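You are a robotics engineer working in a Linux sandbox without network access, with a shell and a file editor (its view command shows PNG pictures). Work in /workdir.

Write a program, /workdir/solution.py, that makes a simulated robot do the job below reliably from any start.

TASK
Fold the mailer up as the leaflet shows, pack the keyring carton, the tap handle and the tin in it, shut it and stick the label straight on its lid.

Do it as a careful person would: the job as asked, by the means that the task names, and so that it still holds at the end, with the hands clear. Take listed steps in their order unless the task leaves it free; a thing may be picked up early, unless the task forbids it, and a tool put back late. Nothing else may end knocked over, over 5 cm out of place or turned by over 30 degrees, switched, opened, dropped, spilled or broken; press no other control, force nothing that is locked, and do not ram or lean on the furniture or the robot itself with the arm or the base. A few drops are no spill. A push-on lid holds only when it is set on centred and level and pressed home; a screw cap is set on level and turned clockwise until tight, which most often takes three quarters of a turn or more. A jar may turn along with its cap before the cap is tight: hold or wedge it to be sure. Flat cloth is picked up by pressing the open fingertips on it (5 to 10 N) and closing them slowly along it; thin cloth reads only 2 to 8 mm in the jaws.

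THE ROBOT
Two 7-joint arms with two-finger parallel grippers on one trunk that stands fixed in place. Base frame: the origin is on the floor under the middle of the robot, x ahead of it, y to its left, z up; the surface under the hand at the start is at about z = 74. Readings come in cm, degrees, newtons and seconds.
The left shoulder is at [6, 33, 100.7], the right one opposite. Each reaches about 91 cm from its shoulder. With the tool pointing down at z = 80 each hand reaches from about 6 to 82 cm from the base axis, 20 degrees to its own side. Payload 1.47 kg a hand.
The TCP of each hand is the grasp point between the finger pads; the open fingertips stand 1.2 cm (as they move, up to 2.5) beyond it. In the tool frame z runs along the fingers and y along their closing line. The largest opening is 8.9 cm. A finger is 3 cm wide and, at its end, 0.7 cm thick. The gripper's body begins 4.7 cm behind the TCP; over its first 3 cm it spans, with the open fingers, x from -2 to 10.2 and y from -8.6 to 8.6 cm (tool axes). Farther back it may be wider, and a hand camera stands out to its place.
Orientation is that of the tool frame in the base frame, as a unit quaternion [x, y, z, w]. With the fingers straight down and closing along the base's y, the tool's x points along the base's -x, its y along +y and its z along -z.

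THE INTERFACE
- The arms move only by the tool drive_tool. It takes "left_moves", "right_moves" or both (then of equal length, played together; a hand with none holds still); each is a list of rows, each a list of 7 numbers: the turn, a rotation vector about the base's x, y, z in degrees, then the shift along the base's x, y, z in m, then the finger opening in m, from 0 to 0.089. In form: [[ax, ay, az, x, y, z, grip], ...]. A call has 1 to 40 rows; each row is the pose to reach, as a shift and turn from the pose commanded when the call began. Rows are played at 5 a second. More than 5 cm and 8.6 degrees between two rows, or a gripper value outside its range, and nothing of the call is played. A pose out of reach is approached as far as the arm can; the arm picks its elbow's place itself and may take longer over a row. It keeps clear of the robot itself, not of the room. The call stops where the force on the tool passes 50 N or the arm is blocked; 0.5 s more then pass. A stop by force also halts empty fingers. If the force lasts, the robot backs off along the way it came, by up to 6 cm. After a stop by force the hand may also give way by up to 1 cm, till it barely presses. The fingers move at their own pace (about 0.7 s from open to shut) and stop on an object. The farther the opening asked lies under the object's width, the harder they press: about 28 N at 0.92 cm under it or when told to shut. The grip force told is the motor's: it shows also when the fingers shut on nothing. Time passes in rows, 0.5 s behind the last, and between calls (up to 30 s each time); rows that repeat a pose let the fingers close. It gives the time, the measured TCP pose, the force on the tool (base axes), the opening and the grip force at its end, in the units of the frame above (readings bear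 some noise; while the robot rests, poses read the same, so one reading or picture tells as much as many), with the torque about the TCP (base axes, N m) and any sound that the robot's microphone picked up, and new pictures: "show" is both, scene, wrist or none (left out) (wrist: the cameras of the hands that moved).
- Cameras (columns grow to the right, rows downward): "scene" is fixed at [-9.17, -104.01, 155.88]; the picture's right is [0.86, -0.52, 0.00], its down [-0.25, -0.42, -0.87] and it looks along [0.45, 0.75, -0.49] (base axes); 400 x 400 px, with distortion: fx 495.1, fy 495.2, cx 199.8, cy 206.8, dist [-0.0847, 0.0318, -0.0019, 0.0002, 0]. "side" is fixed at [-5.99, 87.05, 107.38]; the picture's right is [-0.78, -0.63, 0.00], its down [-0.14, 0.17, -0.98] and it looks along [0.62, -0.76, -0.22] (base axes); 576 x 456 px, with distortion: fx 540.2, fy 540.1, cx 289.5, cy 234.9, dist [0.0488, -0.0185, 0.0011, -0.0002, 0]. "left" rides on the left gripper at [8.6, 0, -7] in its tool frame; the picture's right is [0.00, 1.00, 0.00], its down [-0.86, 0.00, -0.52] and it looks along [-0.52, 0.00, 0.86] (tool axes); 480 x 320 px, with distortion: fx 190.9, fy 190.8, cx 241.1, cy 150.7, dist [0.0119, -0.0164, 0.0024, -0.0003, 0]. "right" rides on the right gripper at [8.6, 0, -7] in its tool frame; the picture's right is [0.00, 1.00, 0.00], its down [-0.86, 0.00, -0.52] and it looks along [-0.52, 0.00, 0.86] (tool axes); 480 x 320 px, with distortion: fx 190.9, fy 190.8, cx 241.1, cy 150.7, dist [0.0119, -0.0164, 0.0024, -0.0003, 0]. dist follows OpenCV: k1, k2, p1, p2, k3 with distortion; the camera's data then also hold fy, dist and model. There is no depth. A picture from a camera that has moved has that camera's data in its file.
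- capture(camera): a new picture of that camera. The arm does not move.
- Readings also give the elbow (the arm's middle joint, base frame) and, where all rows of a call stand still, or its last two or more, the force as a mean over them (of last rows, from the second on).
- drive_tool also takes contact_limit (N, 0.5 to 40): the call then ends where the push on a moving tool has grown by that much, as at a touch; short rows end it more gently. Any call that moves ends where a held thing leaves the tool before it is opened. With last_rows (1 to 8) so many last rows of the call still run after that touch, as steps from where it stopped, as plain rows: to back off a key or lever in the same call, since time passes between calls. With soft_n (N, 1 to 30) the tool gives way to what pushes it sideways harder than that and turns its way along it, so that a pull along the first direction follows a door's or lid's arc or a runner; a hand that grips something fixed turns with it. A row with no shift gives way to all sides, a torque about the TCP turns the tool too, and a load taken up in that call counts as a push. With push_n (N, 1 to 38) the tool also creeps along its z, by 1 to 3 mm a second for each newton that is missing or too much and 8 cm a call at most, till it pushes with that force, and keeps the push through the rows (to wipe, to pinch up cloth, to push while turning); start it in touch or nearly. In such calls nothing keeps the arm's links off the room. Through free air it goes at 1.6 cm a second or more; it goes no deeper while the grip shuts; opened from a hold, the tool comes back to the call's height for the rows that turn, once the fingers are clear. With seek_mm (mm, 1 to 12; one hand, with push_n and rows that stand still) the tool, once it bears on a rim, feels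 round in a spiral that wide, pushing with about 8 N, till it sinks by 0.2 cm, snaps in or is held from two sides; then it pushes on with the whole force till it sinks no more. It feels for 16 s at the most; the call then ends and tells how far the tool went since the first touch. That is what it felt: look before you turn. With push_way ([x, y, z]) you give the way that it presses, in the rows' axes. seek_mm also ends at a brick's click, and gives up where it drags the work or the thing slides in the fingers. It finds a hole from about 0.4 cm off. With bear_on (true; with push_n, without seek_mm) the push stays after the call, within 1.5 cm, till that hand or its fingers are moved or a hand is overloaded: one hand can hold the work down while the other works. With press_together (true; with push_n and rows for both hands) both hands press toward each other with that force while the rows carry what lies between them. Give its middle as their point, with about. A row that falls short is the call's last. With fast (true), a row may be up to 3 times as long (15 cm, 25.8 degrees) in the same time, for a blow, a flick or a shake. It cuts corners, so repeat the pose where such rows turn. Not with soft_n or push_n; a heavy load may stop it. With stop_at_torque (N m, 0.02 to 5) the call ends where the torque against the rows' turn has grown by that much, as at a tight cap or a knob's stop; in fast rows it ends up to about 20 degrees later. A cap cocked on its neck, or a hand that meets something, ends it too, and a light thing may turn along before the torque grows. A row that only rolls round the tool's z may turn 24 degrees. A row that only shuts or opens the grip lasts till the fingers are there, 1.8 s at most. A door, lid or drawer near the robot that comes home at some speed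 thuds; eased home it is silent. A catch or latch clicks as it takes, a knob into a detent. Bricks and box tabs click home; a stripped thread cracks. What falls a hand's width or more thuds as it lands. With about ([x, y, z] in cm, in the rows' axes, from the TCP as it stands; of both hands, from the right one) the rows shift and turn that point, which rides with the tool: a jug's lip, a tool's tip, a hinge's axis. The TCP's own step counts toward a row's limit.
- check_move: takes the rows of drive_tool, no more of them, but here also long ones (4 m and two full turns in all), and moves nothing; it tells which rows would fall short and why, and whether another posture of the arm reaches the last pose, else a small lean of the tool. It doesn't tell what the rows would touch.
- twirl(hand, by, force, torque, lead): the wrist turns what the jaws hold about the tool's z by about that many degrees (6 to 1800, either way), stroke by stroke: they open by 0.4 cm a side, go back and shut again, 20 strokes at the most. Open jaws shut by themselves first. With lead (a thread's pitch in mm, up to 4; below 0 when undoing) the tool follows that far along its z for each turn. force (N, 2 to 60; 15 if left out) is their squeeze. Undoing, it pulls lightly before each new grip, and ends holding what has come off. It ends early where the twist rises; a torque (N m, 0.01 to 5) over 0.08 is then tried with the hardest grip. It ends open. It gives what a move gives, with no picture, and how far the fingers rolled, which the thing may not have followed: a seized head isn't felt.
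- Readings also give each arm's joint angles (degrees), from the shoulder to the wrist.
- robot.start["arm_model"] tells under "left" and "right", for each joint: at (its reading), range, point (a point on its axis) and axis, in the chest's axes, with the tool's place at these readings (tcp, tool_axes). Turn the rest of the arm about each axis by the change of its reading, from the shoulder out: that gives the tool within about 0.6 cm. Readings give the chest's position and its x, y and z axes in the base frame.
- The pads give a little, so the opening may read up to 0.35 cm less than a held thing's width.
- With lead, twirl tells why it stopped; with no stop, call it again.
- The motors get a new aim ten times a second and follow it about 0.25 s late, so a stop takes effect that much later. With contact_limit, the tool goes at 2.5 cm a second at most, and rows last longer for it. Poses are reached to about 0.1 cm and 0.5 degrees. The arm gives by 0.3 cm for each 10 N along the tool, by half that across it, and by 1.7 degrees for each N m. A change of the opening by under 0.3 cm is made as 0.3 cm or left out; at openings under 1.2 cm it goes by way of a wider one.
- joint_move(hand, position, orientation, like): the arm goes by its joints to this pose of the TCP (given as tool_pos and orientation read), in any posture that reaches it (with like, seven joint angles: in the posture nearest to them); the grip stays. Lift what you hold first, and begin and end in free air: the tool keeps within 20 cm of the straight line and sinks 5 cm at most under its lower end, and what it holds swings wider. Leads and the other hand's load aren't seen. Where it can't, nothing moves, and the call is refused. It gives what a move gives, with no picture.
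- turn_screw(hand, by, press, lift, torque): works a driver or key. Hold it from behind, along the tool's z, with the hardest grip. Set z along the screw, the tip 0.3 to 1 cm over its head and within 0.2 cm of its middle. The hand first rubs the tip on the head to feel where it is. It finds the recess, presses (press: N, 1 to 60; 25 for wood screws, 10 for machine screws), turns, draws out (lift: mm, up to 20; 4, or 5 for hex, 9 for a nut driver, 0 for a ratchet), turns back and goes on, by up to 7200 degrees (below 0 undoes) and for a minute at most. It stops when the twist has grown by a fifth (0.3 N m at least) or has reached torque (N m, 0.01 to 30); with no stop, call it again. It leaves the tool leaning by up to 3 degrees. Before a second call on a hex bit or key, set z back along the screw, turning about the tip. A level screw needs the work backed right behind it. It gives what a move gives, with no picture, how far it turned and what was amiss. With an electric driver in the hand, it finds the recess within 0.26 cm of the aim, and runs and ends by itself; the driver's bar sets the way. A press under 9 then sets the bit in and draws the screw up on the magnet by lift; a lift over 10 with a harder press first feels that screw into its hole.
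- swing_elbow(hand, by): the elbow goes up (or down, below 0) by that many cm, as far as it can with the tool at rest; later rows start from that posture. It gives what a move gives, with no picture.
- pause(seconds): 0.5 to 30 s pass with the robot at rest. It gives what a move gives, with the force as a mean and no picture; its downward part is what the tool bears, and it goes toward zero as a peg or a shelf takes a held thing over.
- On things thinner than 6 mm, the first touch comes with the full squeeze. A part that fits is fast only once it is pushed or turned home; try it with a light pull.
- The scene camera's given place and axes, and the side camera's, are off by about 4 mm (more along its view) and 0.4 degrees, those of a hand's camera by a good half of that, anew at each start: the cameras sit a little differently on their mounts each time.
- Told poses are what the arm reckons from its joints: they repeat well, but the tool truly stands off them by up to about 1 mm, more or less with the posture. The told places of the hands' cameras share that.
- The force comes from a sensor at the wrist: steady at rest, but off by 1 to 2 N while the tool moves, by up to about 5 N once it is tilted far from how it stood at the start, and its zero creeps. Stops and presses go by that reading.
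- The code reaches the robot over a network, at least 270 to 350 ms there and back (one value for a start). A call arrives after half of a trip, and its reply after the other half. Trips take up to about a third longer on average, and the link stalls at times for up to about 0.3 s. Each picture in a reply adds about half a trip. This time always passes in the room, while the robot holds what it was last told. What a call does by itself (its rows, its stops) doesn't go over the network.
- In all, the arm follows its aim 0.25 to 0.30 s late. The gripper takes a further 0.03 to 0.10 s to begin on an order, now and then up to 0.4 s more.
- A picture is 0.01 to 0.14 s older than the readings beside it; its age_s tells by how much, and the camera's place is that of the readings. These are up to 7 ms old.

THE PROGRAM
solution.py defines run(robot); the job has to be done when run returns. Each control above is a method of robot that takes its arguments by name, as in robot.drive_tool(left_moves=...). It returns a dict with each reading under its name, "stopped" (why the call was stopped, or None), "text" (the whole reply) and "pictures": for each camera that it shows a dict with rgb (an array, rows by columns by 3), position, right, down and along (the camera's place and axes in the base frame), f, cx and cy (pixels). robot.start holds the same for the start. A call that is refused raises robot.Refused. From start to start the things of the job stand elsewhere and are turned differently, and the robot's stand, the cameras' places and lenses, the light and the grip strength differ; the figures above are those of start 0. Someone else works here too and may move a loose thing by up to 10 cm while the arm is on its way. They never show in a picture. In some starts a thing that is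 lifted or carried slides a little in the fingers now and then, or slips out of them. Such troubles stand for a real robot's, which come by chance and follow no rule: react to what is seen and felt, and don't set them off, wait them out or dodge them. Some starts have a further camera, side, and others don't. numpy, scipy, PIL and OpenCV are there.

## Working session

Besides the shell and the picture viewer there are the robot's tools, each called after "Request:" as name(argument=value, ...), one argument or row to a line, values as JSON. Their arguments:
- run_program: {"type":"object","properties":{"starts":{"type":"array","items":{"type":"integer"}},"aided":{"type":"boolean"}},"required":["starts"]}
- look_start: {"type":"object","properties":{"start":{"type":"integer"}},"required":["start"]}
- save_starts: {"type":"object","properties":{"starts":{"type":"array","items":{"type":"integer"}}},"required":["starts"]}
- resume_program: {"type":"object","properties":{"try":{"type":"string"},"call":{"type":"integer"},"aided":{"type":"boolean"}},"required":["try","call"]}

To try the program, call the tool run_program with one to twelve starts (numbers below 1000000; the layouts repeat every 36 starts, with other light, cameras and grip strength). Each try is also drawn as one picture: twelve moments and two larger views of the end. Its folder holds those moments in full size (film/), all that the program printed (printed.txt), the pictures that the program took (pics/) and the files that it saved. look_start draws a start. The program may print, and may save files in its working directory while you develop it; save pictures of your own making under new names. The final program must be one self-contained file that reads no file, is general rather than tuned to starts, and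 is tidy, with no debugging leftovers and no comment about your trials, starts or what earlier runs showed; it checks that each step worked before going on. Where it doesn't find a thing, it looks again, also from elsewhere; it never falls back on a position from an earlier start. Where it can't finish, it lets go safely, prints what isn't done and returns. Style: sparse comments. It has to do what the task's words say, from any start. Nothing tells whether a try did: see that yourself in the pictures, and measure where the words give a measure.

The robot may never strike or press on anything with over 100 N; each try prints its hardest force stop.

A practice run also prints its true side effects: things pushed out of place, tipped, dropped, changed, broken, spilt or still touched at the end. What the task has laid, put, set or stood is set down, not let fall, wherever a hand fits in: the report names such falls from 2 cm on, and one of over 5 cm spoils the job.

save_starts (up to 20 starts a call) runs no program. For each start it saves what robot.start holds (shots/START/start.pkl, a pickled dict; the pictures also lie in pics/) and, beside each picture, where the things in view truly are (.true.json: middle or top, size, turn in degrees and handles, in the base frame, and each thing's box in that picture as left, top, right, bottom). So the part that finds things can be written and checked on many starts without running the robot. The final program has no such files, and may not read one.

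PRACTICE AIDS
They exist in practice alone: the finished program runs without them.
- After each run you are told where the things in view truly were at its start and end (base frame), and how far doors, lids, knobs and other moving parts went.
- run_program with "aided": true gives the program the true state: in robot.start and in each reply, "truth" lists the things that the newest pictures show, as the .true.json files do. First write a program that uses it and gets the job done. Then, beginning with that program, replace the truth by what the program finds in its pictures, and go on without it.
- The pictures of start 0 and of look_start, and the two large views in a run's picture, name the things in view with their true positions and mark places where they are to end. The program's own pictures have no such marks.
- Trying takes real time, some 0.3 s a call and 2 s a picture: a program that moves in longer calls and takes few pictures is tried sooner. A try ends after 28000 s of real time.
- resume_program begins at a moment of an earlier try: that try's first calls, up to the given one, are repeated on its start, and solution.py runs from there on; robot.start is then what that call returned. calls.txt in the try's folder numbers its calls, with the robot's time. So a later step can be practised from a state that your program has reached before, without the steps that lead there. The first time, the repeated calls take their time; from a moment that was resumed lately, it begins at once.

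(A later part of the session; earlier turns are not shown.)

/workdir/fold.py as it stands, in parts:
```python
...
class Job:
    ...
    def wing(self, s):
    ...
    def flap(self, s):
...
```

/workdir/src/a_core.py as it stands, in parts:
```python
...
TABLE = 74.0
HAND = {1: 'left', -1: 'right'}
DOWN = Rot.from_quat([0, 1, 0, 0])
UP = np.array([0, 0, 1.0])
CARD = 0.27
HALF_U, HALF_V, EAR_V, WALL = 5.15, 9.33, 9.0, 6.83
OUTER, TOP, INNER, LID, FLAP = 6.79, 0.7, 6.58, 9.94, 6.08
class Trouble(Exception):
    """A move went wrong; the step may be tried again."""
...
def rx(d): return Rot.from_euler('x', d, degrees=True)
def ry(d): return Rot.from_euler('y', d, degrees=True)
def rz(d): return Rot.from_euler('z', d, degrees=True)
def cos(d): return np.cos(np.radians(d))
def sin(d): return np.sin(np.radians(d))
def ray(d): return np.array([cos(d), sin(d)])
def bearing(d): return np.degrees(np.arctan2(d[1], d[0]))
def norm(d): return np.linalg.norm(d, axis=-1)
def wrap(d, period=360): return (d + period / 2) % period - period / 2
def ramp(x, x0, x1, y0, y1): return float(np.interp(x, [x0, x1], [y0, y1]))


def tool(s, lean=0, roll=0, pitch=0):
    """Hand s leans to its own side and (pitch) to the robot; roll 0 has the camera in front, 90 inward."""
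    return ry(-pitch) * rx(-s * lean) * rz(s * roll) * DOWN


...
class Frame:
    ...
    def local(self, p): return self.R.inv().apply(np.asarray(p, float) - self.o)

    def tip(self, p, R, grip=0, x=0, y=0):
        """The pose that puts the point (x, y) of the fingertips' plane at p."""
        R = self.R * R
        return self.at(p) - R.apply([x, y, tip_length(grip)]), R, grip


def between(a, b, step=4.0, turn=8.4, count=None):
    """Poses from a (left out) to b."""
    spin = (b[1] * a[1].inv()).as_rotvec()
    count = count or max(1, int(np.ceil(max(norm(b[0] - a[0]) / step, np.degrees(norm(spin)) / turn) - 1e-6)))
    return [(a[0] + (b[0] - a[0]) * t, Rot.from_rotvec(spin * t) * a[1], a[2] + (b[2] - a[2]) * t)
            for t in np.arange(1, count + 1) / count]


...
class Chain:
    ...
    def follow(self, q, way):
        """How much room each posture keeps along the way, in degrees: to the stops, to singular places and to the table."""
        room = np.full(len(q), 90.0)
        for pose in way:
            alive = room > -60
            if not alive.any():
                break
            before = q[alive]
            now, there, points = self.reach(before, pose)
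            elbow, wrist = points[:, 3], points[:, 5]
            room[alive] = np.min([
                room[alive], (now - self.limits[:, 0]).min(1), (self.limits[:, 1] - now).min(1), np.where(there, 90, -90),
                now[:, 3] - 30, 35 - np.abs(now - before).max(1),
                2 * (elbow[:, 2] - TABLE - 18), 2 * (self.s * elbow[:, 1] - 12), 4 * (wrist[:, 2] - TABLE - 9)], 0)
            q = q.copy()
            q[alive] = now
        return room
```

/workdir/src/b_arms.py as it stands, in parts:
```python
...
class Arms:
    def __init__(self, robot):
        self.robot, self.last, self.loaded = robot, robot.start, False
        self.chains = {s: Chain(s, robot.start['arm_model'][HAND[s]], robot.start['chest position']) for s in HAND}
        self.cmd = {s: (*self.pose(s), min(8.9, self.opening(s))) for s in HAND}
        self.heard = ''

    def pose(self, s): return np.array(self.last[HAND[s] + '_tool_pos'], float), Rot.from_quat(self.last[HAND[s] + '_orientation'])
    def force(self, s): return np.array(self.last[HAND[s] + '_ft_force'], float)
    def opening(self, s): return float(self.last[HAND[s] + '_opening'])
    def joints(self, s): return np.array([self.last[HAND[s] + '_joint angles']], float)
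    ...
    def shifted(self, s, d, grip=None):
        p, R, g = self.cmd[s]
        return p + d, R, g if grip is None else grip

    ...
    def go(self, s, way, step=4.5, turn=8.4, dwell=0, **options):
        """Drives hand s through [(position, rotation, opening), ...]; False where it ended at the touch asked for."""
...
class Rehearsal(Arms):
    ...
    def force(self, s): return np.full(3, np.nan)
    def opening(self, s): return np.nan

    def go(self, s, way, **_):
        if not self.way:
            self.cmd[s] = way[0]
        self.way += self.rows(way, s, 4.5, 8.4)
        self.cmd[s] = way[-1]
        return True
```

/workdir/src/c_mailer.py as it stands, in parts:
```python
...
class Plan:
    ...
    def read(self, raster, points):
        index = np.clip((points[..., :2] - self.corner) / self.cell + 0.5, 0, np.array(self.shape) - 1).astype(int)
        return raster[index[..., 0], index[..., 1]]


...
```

View /tmp/m.png

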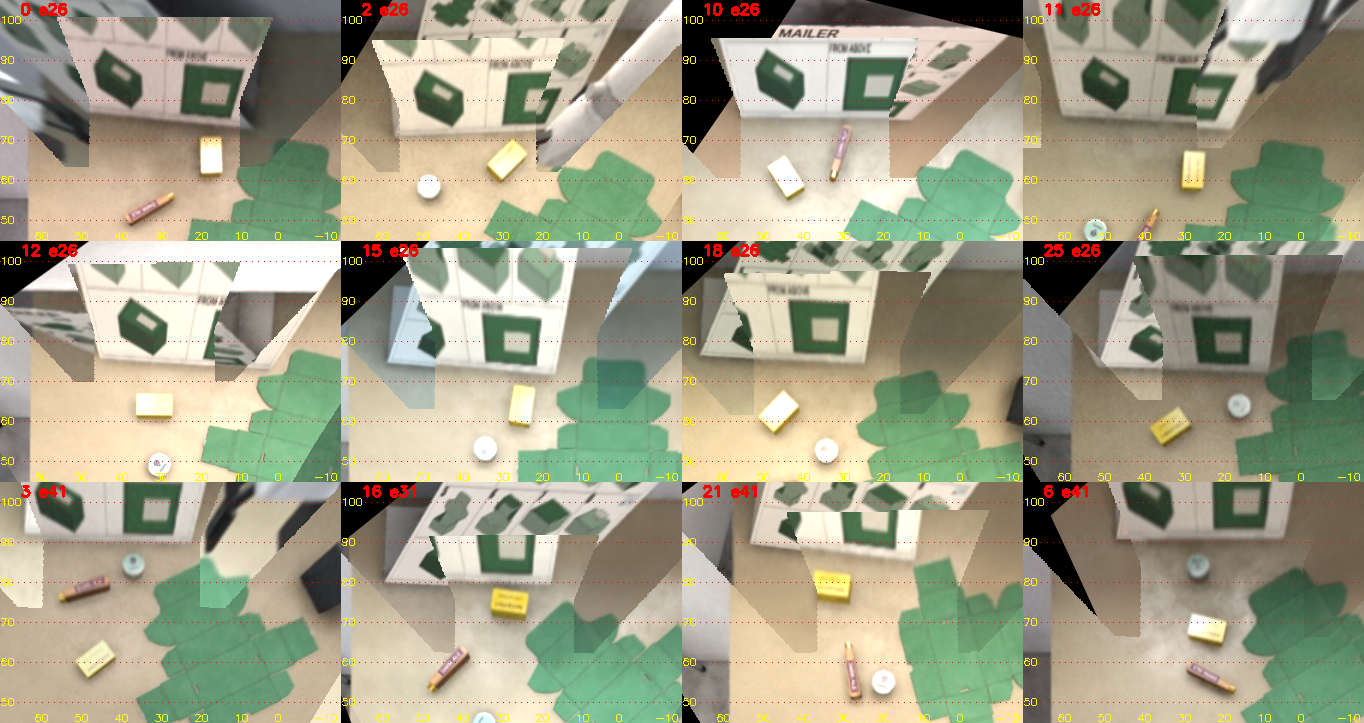

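```bash
cd /workdir && df -h . | tail -1 && python3 -V && cat > src/e_moves.py <<'E'
from d_eyes import *
from b_arms import *


# Each stage below moves hand s of the arms A about the frame B. In a rehearsal the senses read NaN.

def bounded(value, low, high): return float(np.clip(np.nan_to_num(value), low, high))


def press(A, s, at, force, depth=0.67):
    """Presses down with that force; at(h) is the pose at the height h over the surface."""
    A.go(s, [at(6), at(0.8)], dwell=1)
    A.tare(s)
    A.go(s, [at(-depth)], dwell=1)
    felt = A.force(s)[2]
    if felt < 2:
        raise Trouble('there was nothing to press on')
    A.go(s, [A.shifted(s, -UP * bounded((force - felt) * depth / max(felt, 12 * depth), 0.2 - depth, 1))], dwell=1)


def slide(A, frames, s, grip, force):
    """Presses on a thing at the first frame and takes it along through the others."""
    first, last = frames[0], frames[-1]
    away = [F.o[:2] - SHOULDER[s] for F in frames]
    azimuth = bearing(away[0]) / 2 + bearing(away[-1]) / 2 - wrap(last.yaw - first.yaw) / 2
    R = rz(azimuth - first.yaw) * tool(s, 0, 180, ramp(norm(away).max(), 35, 78, 5, 35))
    press(A, s, lambda h: first.tip([0, 0, h], R, grip, x=-1.5), force, force / 24)
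    p, Q, _ = A.cmd[s]
    A.go(s, [(F.at(first.local(p)), F.R * first.R.inv() * Q, grip) for F in frames[1:]], step=1.5, turn=4, dwell=1)
    A.go(s, [A.shifted(s, 2 * UP)])


def hold_base(A, B, s):
    press(A, s, lambda h: B.tip([0, -s * 0.5, CARD + h], tool(s, 45, 90), 4, x=-1.5), 25)


def hold_side(A, B, s):
    press(A, s, lambda h: B.tip([0, s * 18.5, CARD + h], tool(s, 50, 90), 7, x=-1.5), 25)


def hold_front(A, B, s):
    def at(d, grip, out=0, down=0): return B.tip([-HALF_U - out, s * (4.2 + d * sin(46)), 4.7 + d * cos(46) - down], tool(s, 46, 90), grip)
    A.go(s, [at(6, 5, 1), at(0, 5, 1), at(0, 2, 0.2), at(0, 0)], dwell=3)
    if not_within(A.opening(s), 0.12, 1):
        raise Trouble('the front wall is not between the fingers')
    A.go(s, [at(0, 0, 0, 0.5)], dwell=1)


def hold_wall(A, B, s):
    def at(d, grip, out=0): return B.tip([-1.6 - out, s * 8.98, 4.5 + d], tool(s, 0, 0, 20), grip)
    A.go(s, [at(6, 4, 1), at(3.5, 4), at(0, 4), at(0, 2), at(0, 0)], dwell=3)
    if not_within(A.opening(s), 0.3, 2):
        raise Trouble('the side wall is not between the fingers')
    A.go(s, [at(-0.4, 0)], dwell=1)


def pry(A, B, s, spot, way, along, R, grip, push, lift):
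    """One finger raises the card's edge by friction, then the other, still low, takes it over.

    Returns the hand's tilt and pose(shift, lean, yaw) for the low finger, the shift counted from the edge as it lay.
    """
    spot, way, along = (np.array([*p, 0.0]) for p in (spot, way, along))
    span, forward = grip + 0.4, B.R.apply(way)
    x, y = np.copysign(1.5, R.apply([1, 0, 0]) @ way), np.copysign(span / 2, -R.apply([0, 1, 0]) @ along)
    tilt, behind = np.degrees(np.arcsin(lift / span)), -way * span * sin(4)

    def pose(shift, lean, yaw=-4):
        turn = Rot.from_rotvec(np.cross(along, way) * np.radians(yaw)) * Rot.from_rotvec(np.cross(along, UP) * np.radians(lean))
        return B.tip(spot + shift, turn * R, grip, x, y)

    def first(h, gap=0, lean=-1): return pose(behind - way * gap + UP * h, lean, 4)
    A.go(s, [first(4, 0.8), first(0.6, 0.8)], dwell=1)
    A.tare(s)
    A.go(s, [first(-0.13, 0.8)], dwell=2)
    sink = bounded((4 - A.force(s)[2]) / 25, -0.15, 0.2)
    A.go(s, [A.shifted(s, -UP * sink)], dwell=7, push_n=push + 1, push_way=forward.tolist())
    spot = spot + B.R.inv().apply(A.pose(s)[0] - first(0)[0])
    A.go(s, [first(0.28)], dwell=1)
    spot = spot + way * bounded((push + A.force(s) @ forward) / 17, -0.2, 0.35)
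    A.go(s, [first(0.28), first(0.28), first(0.38, 0, tilt)], turn=4)
    A.go(s, [pose(UP * 0.38, tilt, 0), pose(UP * 0.38, tilt)])
    return tilt, pose


def lift_front(A, B, s):
    tilt, pose = pry(A, B, s, (-HALF_U - WALL, s * 2), (1, 0), (0, -s), tool(s), 3.6, 9, 0.8)
    def arc(a, back=0): return pose(np.array([WALL * (1 - cos(a)) + ramp(a, 20, 45, 0.05, -0.2) - back, 0, WALL * sin(a) - 0.4]), tilt)
    A.go(s, [arc(a) for a in range(10, 66, 5)], dwell=2)
    A.go(s, [arc(50, 0.5), arc(35, 0.5), arc(25, 1.5)])


def lift_back(A, B, s):
    """Raises the back wall by the front edge of the lid's wing."""
    r, slant = 15.28, 18.7
    tilt, pose = pry(A, B, s, (HALF_U + r, s * 9.9), -ray(s * slant), s * ray(90 + s * slant), tool(s, 0, slant), 2.6, 5.5, 0.9)

    def arc(a, back=0):
        shift = np.array([r * (cos(a) - 1) + back, 0, r * sin(a) - 0.5 - ramp(a, 55, 80, 0, 1)])
        return pose(shift, ramp(a, 10, 45, tilt, -45), ramp(a, 10, 60, -4, -slant))
    A.go(s, [arc(a) for a in np.arange(5, 71, 2.5)], dwell=2)
    A.go(s, [arc(a, 0.5) for a in range(60, 29, -10)] + [arc(25, 2)])


def behind_wing(B, s, a, back=0):
    lap = ramp(a, 55, 80, 1.5, 2.5) * cos(45)
    r = 15.2 - lap * (a > 90)
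    p = [HALF_U + r * cos(a) + 0.14 * sin(a) + back, s * (10 - lap), r * sin(a) - lap * (a <= 90)]
    return B.tip(p, rz(s * ramp(a, 20, 70, 12, 0)) * tool(s, 45), x=1.5)


def fold_back(A, B, s, now):
    """A crease keeps little more than half of a bend, so the wall goes nearly flat to stand upright afterwards."""
    def low(a, r=6): return B.tip([HALF_U + r * cos(a) + 0.14 * sin(a), s * 5, 0.44 + r * sin(a) - 0.14 * cos(a)], tool(s, 30), x=1.5)
    start = int(np.clip(now - 12, 15, 60))
    A.go(s, [behind_wing(B, s, start, 2)] + [behind_wing(B, s, a) for a in range(start + 3, 133, 5)] + [behind_wing(B, s, 135)])
    A.go(s, [low(133, 10), low(135, 7)] + [low(a) for a in (140, 145, 150, 155, 160, 164, 166, 168, 170, 172)], dwell=30)
    A.go(s, [low(135, 7), low(133, 10)] + [behind_wing(B, s, a) for a in range(130, 69, -10)])


def square_back(A, B, s, now):
    start = int(min(now - 15, 62))
    A.go(s, [behind_wing(B, s, start, 1)] + [behind_wing(B, s, a) for a in np.linspace(start + 2, 99, 8)], dwell=6)
    A.go(s, [behind_wing(B, s, a) for a in (95, 85, 75)] + [behind_wing(B, s, 68, 1)])


def fold_front(A, B, s):
    def at(a, back=0):
        r = WALL - 1.2 * (a > 90)
        p = [-HALF_U - r * cos(a) - 0.14 * sin(a) - back, s * 3, 0.14 + r * sin(a) - 0.14 * cos(a) - 1.2 * (a <= 90)]
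        return B.tip(p, tool(s, 0, 0, ramp(a, 90, 130, 0, 10)), x=-1.5)
    A.go(s, [at(15, 1.5)] + [at(a) for a in range(15, 136, 5)], dwell=8)
    A.go(s, [at(a) for a in range(125, 59, -10)] + [at(60, 1.5)])


def fold_back_ear(A, B, s):
    def at(u, v, h, swing, lean): return B.tip([HALF_U + u, s * (EAR_V + v), h], rz(s * swing) * tool(s, lean, 90))
    A.go(s, [at(3.2, 7, 4.6, -8, 54), at(3.2, 3.5, 2.1, -8, 54)])
    A.go(s, [at(0, 3.5, 2.1, -8, 54), at(-1.8, 3.2, 2.1, 8, 55), at(-3, 2.6, 2.1, 35, 56), at(-3.7, 1.2, 2.4, 52, 51),
             at(-3.7, -1, 2.6, 62, 49), at(-2.9, -2.8, 2.6, 72, 49), at(-1.2, -3.4, 2.3, 78, 51)], step=1.2, dwell=5)
    A.go(s, [at(-4, -3.4, 3.5, 75, 49), at(-6, -2.5, 6, 70, 49), at(-8, -1, 11, 60, 45)], step=2)


def fold_front_ear(A, B, s):
    def at(u, v, h=2.4): return B.tip([-HALF_U - u, s * (EAR_V + v), h], tool(s, 25, 0, 5))
    A.go(s, [at(5.5, 3.6, 9), at(5.5, 3.6)])
    A.go(s, [at(*p) for p in ((1, 3.6), (-1, 3.3), (-2.6, 2.4), (-3.2, 0.6), (-3.5, -1.2), (-3.6, -2.6), (-3.2, -3.4), (-2.4, -3.5))], step=1.1, dwell=3)
    A.go(s, [at(-3.8, -3.2, 3), at(-4.2, -2.8, 6), at(-4.2, -1.5, 9)], step=2)


def side_point(outer, roll, r=INNER):
    """(out, up) from the side's crease to the underside of its inner wall, r along it."""
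    return OUTER * ray(outer) + TOP * ray(outer + min(0.7 * roll, 90)) + r * ray(outer + roll) + 0.14 * ray(outer + roll - 90) + [0, 0.14]


def raise_side(A, B, s):
    full = OUTER + TOP + INNER
    tilt, pose = pry(A, B, s, (1.5, s * (HALF_V + full)), (0, -s), (-1, 0), tool(s, 0, 90), 3.6, 7, 0.8)

    def arc(outer, roll, lean=tilt, yaw=-4):
        out, up = side_point(outer, roll)
        return pose(np.array([0, s * (out - full), up - 0.3]), lean, yaw)

    def at(outer, roll, turn, grip=0, u=-1, pitch=8):
        out, up = side_point(outer, roll) - [0, 2.5] if outer + roll < 90 else side_point(outer, roll, 4.1)
        return B.tip([u, s * (HALF_V + out + 1.5 * sin(turn) + 0.4 * cos(turn)), up], tool(s, 0, turn, pitch), grip)
    A.go(s, [arc(*bend) for bend in ((2, 5), (3, 9), (4, 14), (6, 22), (10, 30), (16, 36))], step=0.8)
    A.go(s, [arc(18, 36, -28), arc(18, 36, -28, 0), arc(18, 36, -28, 4)])
    A.go(s, [at(30, 38, 90, 3.6, -0.5, 22), at(42, 40, 90, 2.5, -1.2, 18), at(52, 42, 80, 0, -1.4, 16)], step=1.2)
    A.go(s, [at(62, 42, 60, 0, -1.4, 16), at(72, 42, 40, 0, -1.4, 16), at(82, 42, 20, 0, -1.2, 13), at(90, 42, 0)], step=1.2)
    A.go(s, [at(90, roll, 0) for roll in (50, 60, 70, 80, 92)], step=1, dwell=2)


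def close_side(A, B, s):
    """Straddles the rolled side, pinches its inner wall down and presses the tab into its slot."""
    def jaw(v, h, grip, finger=-1): return B.tip([-0.6, s * (HALF_V + v), h], tool(s, 0, 0, 7), grip, y=s * finger * grip / 2)
    A.go(s, [jaw(*side_point(90, 82, 4.1), grip) for grip in (0, 1.5, 3, 4.5, 6, 7.2)], step=1.5, dwell=3)
    A.go(s, [jaw(-4.5, 5.5, 7.2), jaw(-4.5, 5.5, 7.2), jaw(-4.5, 5.2, 6), jaw(-4.5, 4.8, 5), jaw(-4.3, 4, 4.5), jaw(-3.9, 2.8, 4.1)], step=0.8, dwell=1)
    A.go(s, [jaw(0.14, 2.8, grip, 1) for grip in (3.5, 3, 2.5, 2, 1.5, 0.6)], dwell=3)
    A.go(s, [A.shifted(s, 0, 2.5), A.shifted(s, 0, 2.5), A.shifted(s, UP * 6.5, 2.5)])


def seat_side(A, B, s):
    A.go(s, [B.tip([-0.6, s * 8.6, h], tool(s, 0, 35)) for h in (9, 9, 7.5, 7, 6.5, 6)], dwell=2)
    A.go(s, [A.shifted(s, 3 * UP)])


def fold_wing(A, B, s):
    def at(u, v, swing, h=11.8): return B.tip([HALF_U + u, s * (8.22 + v), h], rz(s * swing) * tool(s, 48, 90))
    A.go(s, [at(3, 8, -8, 14), at(3, 4.8, -8)])
    A.go(s, [at(0, 4.8, -8), at(-2.5, 4.4, 8), at(-4.2, 3.2, 30), at(-5, 1.2, 45), at(-4.7, -1.5, 55), at(-3.5, -3.4, 62), at(-1.6, -4.3, 66)], step=1.2, dwell=8)
    A.go(s, [at(-4.5, -4, 62), at(-7, -2.5, 55, 13), at(-9, 1, 45, 16)], step=2)


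def fold_flap(A, B, s):
    """Takes the upright flap loosely between the fingers, from the side, and rolls it forward."""
    def at(a, grip, out=0):
        r = 3.6 + out * cos(75)
        p = [HALF_U - 0.4 - r * sin(a), s * (4.5 + out * sin(75)), CARD / 2 + WALL + LID + r * cos(a)]
        return B.tip(p, ry(-a) * tool(s, 75, 270), grip)
    A.go(s, [at(0, 5, 5), at(0, 5), at(0, 1.5), at(0, 0.7)], dwell=2)
    A.go(s, [at(a, 0.7) for a in range(8, 97, 8)], dwell=5)
    A.go(s, [at(85, 0.7), at(70, 0.7), at(55, 0.7), at(55, 3), at(55, 3), at(55, 3, 4)])


def lid_point(lid, r, gap=0):
    """(u, h) of a point r along the lid, on its outer side."""
    return np.array([HALF_U, CARD / 2 + WALL]) + r * ray(90 + lid) + gap * ray(lid)


def back_up(A, B, s):
    """Stands behind the box, which would slide away under the push on its flap."""
    def at(u): return B.tip([HALF_U + u, s * 3, 4.2], rz(-s * 14) * tool(s, 50, 0, -18))
    A.go(s, [backed(at(3.5), 8), at(3.5), at(1.4)], dwell=1)


def tuck_flap(A, B, s):
    """Bends the flap under the lid and leads its edge in behind the front wall."""
    def at(lid, flap, up=0):
        u, h = lid_point(lid, LID) + FLAP * ray(90 + lid + flap) + 0.14 * ray(lid + flap) - 1.7 * ray(90 + max(lid + flap, 94))
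        return B.tip([u, -s * 2.6, h + up], tool(s, 12, 0, 4), x=-1.5)
    A.go(s, [at(7, 44, 4), at(7, 44, 1), at(8, 50)])
    A.go(s, [at(*bend) for bend in ((10, 62), (13, 76), (17, 92), (24, 108), (32, 120))], step=1, dwell=2)
    A.go(s, [at(*bend) for bend in ((38, 126), (45, 130), (50, 131), (56, 131), (62, 128), (66, 124))], step=0.8, dwell=4)


def on_lid(B, s, lid, gap=0.5):
    u, h = lid_point(lid, 6.5, gap)
    return B.tip([u, s * 5.5, h], rz(-s * 14) * tool(s, 55, 0, -18), x=1.5)


def catch_lid(A, B, s):
    A.go(s, [A.shifted(s, B.R.apply([1, s * 0.5, 0])), A.shifted(s, B.R.apply([0.5, s * 2, 5])), on_lid(B, s, 56, 2)])
    A.go(s, [on_lid(B, s, lid) for lid in (56, 60, 64)], step=0.8)


def leave_flap(A, B, s):
    A.go(s, [A.shifted(s, B.R.apply(d)) for d in ([-1, 0, 0.5], [-2, s, 2], [-5, s * 8, 7])], step=1.5)


def press_lid(A, B, s):
    A.go(s, [on_lid(B, s, lid) for lid in (70, 76, 82, 88, 92, 95)], step=0.8, dwell=5)
    A.go(s, [A.shifted(s, 4 * UP)])


def label_grip(F, swing, slope, v=0, h=0, grip=0, u=0):
    """The right hand lies on its side and holds the label's near right corner."""
    return F.tip([u - 0.1 - 3 * cos(swing), v - 2.6, h], rx(-slope) * rz(-swing) * tool(-1, 90, 180), grip, x=-1.5)


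def peel_label(A, F, s, swing):
    def at(*place): return label_grip(F, swing, *place)
    A.go(s, [at(30, -8, 8, 2.4, -8 * sin(swing)), at(14, -6, 1.5, 2.4, -6 * sin(swing)), at(14, 0, 0.1, 2.4)], dwell=1)
    A.go(s, [at(14, 0, 0.1, 1), at(14, 0, 0.1)], dwell=3)
    A.go(s, [at(*p) for p in ((25, 0.1, 0.5), (35, 0.3, 1), (45, 0.7, 1.8), (45, 1.4, 3), (45, 2.2, 4.4), (45, 2.5, 7))], step=0.4, turn=3)
    A.go(s, [at(45, 0, 12, 0, -3)])


def lay_label(A, F, s, swing):
    def at(*place): return label_grip(F, swing, *place)
    A.go(s, [at(45, 1.5, 12), at(45, 1.5, 8)], step=3, turn=6, dwell=2)
    A.go(s, [at(*p) for p in ((45, 1.8, 5.5), (45, 1.4, 4.5), (43, 0.8, 3.2), (40, 0.4, 2.2), (36, 0.2, 1.5), (33, 0.15, 1.1))], step=0.5, dwell=1)


def pin_label(A, F, s):
    A.go(s, [F.tip([0, v, h], tool(s, 40, 270), x=1.5) for v, h in ((6, 5), (2.5, 1.5))])
    A.go(s, [F.tip([0, 2.5, h], tool(s, 40, 270), x=1.5) for h in (0.5, -0.5)], step=1, dwell=2)


def leave_label(A, F, s, swing):
    def at(*place): return label_grip(F, swing, *place)
    A.go(s, [at(33, 0.42, 1.52, 1.4)], dwell=3)
    A.go(s, [at(33, 0.45 - d, 1.5 + 0.1 * d, 1.4, -0.3 * d) for d in (0.7, 1.5, 3, 6)], step=0.7)


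def smooth_label(A, F, s):
    """Presses the label down, from the end that is stuck on to the other."""
    for v in (3.4, 1.7, 0, -1.7, -3.4):
        A.go(s, [F.tip([0, v, h], tool(s), 0) for h in (2.5, 0.5, -0.5, -0.5, -0.5, 2.5)])
E
python3 - <<'E'
import re
p='/workdir/src/a_core.py'; t=open(p).read()
t=t.replace("""HAND = {1: 'left', -1: 'right'}
""","""HAND = {1: 'left', -1: 'right'}
SHOULDER = {1: np.array([6, 33]), -1: np.array([6, -33])}
""")
t=t.replace("""def ramp(x, x0, x1, y0, y1): return float(np.interp(x, [x0, x1], [y0, y1]))
""","""def ramp(x, x0, x1, y0, y1): return float(np.interp(x, [x0, x1], [y0, y1]))
def not_within(x, low, high): return x < low or x > high
""")
t=t.replace("""def between(a, b""","""def backed(pose, by):
    return pose[0] - pose[1].apply([0, 0, by]), pose[1], pose[2]


def between(a, b""")
t=t.replace("4 * (wrist[:, 2] - TABLE - 9)","4 * (wrist[:, 2] - TABLE - 10.5)")
open(p,'w').write(t)
p='/workdir/src/b_arms.py'; t=open(p).read()
t=t.replace("""        self.heard = ''

""","""        self.heard, self.zero = '', {s: 0 for s in HAND}

""")
t=t.replace("""    def force(self, s): return np.array(self.last[HAND[s] + '_ft_force'], float)
""","""    def force(self, s): return np.array(self.last[HAND[s] + '_ft_force'], float) - self.zero[s]
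    def tare(self, s): self.zero[s] += self.force(s)
""")
t=t.replace("""    def opening(self, s): return np.nan
""","""    def tare(self, s): pass
    def opening(self, s): return np.nan
""")
open(p,'w').write(t)
E
grep -n "held\|edge \|unloaded\|nudged\|handed\|grip \|wall " runs/03[2-6]_start0/printed.txt runs/025_start0/printed.txt | cut -c1-110 | head -50
```

```text
/dev/vda        252G  2.0G   80G   3% /
Python 3.13.15
runs/032_start0/printed.txt:12:102 held L-0,0,-0 R-2,-2,25  
runs/032_start0/printed.txt:21:155 grip 0.29 L0,-0,-0 R-0,-1,18 BW=90 FW=89 @42.8,-0.7,-10,t0
runs/032_start0/printed.txt:25:174 edge -0.03 0.14 L1,7,4 R0,-0,16  
runs/032_start0/printed.txt:26:175 unloaded L2,7,0 R-0,-2,17  
runs/032_start0/printed.txt:27:177 nudged L1,6,-0 R-1,-2,17 LIW=2 LOW=2 LWT=3 
runs/032_start0/printed.txt:28:178 handed L0,4,0 R-1,-2,16  
runs/032_start0/printed.txt:39:227 grip 4.08 L0,-5,16 R0,-0,0 BW=88 FW=83 LBE=88 LFE=172 LIW=76 LOW=79 LWT=45 
runs/032_start0/printed.txt:43:246 edge 0.07 0.16 L-2,0,8 R4,-6,5  @48.2,5.9,28,t1
runs/032_start0/printed.txt:44:247 unloaded L-2,1,8 R4,-5,1  
runs/032_start0/printed.txt:45:249 nudged L-3,2,9 R2,-5,0 FW=68 RIW=2 ROW=2 RWT=2 @48.2,6.0,28,t0
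runs/032_start0/printed.txt:46:250 handed L-2,2,8 R4,-4,0  
runs/033_start0/printed.txt:8:225 grip 0.32 L-2,2,14 R0,-0,0  @42.8,-0.4,-10,t0
runs/033_start0/printed.txt:12:245 edge 0.02 0.12 L0,-0,11 R-1,-3,5  
runs/033_start0/printed.txt:13:246 unloaded L-0,0,12 R-0,-3,0  
runs/033_start0/printed.txt:14:248 nudged L-1,3,12 R-1,-4,0 RIW=2 RWT=2 @43.0,-0.3,-10,t0
runs/033_start0/printed.txt:15:249 handed L-1,4,12 R-1,-4,0  @43.0,-0.3,-9,t0
runs/034_start0/printed.txt:1:298 grip 4.92 L-0,-0,-1 R-0,0,0 LBE=89 L=5 RBE=89 RFE=90 RIW=85 ROW=90 RWT=94 @4
runs/034_start0/printed.txt:5:319 grip 5.28 L0,0,-1 R-0,-0,0  
runs/034_start0/printed.txt:10:340 grip 2.49 L-0,0,-0 R-0,-0,0  @24.3,-6.9,0,t42
runs/034_start0/printed.txt:16:364 wall 3.04 L0,0,-1 R-14,2,31 LLW=-20 L=81 RLW=-21 TF=-8 @23.5,-6.9,2,t38
runs/034_start0/printed.txt:24:393 wall 0.0 L-0,-1,4 R-0,-0,0 LLW=-16 L=74 RLW=-16 TF=-6 @24.2,-9.3,-1,t42
runs/035_start0/printed.txt:1:301 grip 4.92 L-0,-0,-0 R0,-0,0 LIW=86 LOW=90 L=5 RIW=85 ROW=90 RWT=94 @42.8,-0.
runs/035_start0/printed.txt:5:326 grip 5.28 L-0,0,-1 R-0,0,0  
runs/035_start0/printed.txt:9:350 grip 2.49 L-0,0,-0 R0,-0,0  
runs/036_start0/printed.txt:1:375 wall 0.97 L-0,-0,-0 R-3,-1,12 BW=89 FW=90 LIW=86 LWT=93 L=5 RIW=86 ROW=90 RW
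runs/036_start0/printed.txt:6:408 wall 0.97 L-2,2,8 R-0,-0,0 LIW=88 @43.2,-0.4,-10,t0
runs/025_start0/printed.txt:1:7 held L-6,6,26 R0,0,0  @41.9,-0.4,-10,t0
runs/025_start0/printed.txt:2:12 edge 0.10 0.08 L-3,4,24 R-8,2,5  @42.0,-0.4,-10,t0
runs/025_start0/printed.txt:3:13 unloaded L-2,3,24 R-6,2,2  @42.2,-0.5,-10,t0
runs/025_start0/printed.txt:4:15 nudged L-1,2,22 R-5,2,-1 FW=6 @42.3,-0.6,-10,t0
runs/025_start0/printed.txt:5:16 handed L-1,2,23 R-4,2,-2 FW=7 @42.3,-0.6,-10,t0
runs/025_start0/printed.txt:9:31 edge -0.09 0.09 L-2,2,22 R7,-2,1 FW=30 @42.3,-0.6,-10,t0
runs/025_start0/printed.txt:10:32 unloaded L-2,2,23 R6,-2,-0 FW=30 @42.3,-0.6,-10,t0
runs/025_start0/printed.txt:11:34 nudged L-2,2,23 R3,-4,0 BW=2 FW=30 RLW=8 @42.3,-0.6,-10,t0
runs/025_start0/printed.txt:12:35 handed L-2,2,23 R6,-4,0 BW=2 FW=30 RLW=4 @42.3,-0.6,-10,t0
runs/025_start0/printed.txt:16:52 held L-6,1,25 R0,0,0  @42.2,-0.6,-10,t0
runs/025_start0/printed.txt:31:123 held L-0,-0,-0 R0,-4,22 LFE=-5 RBE=62 RFE=-5 RLW=28 @40.9,3.6,-17,t0
```

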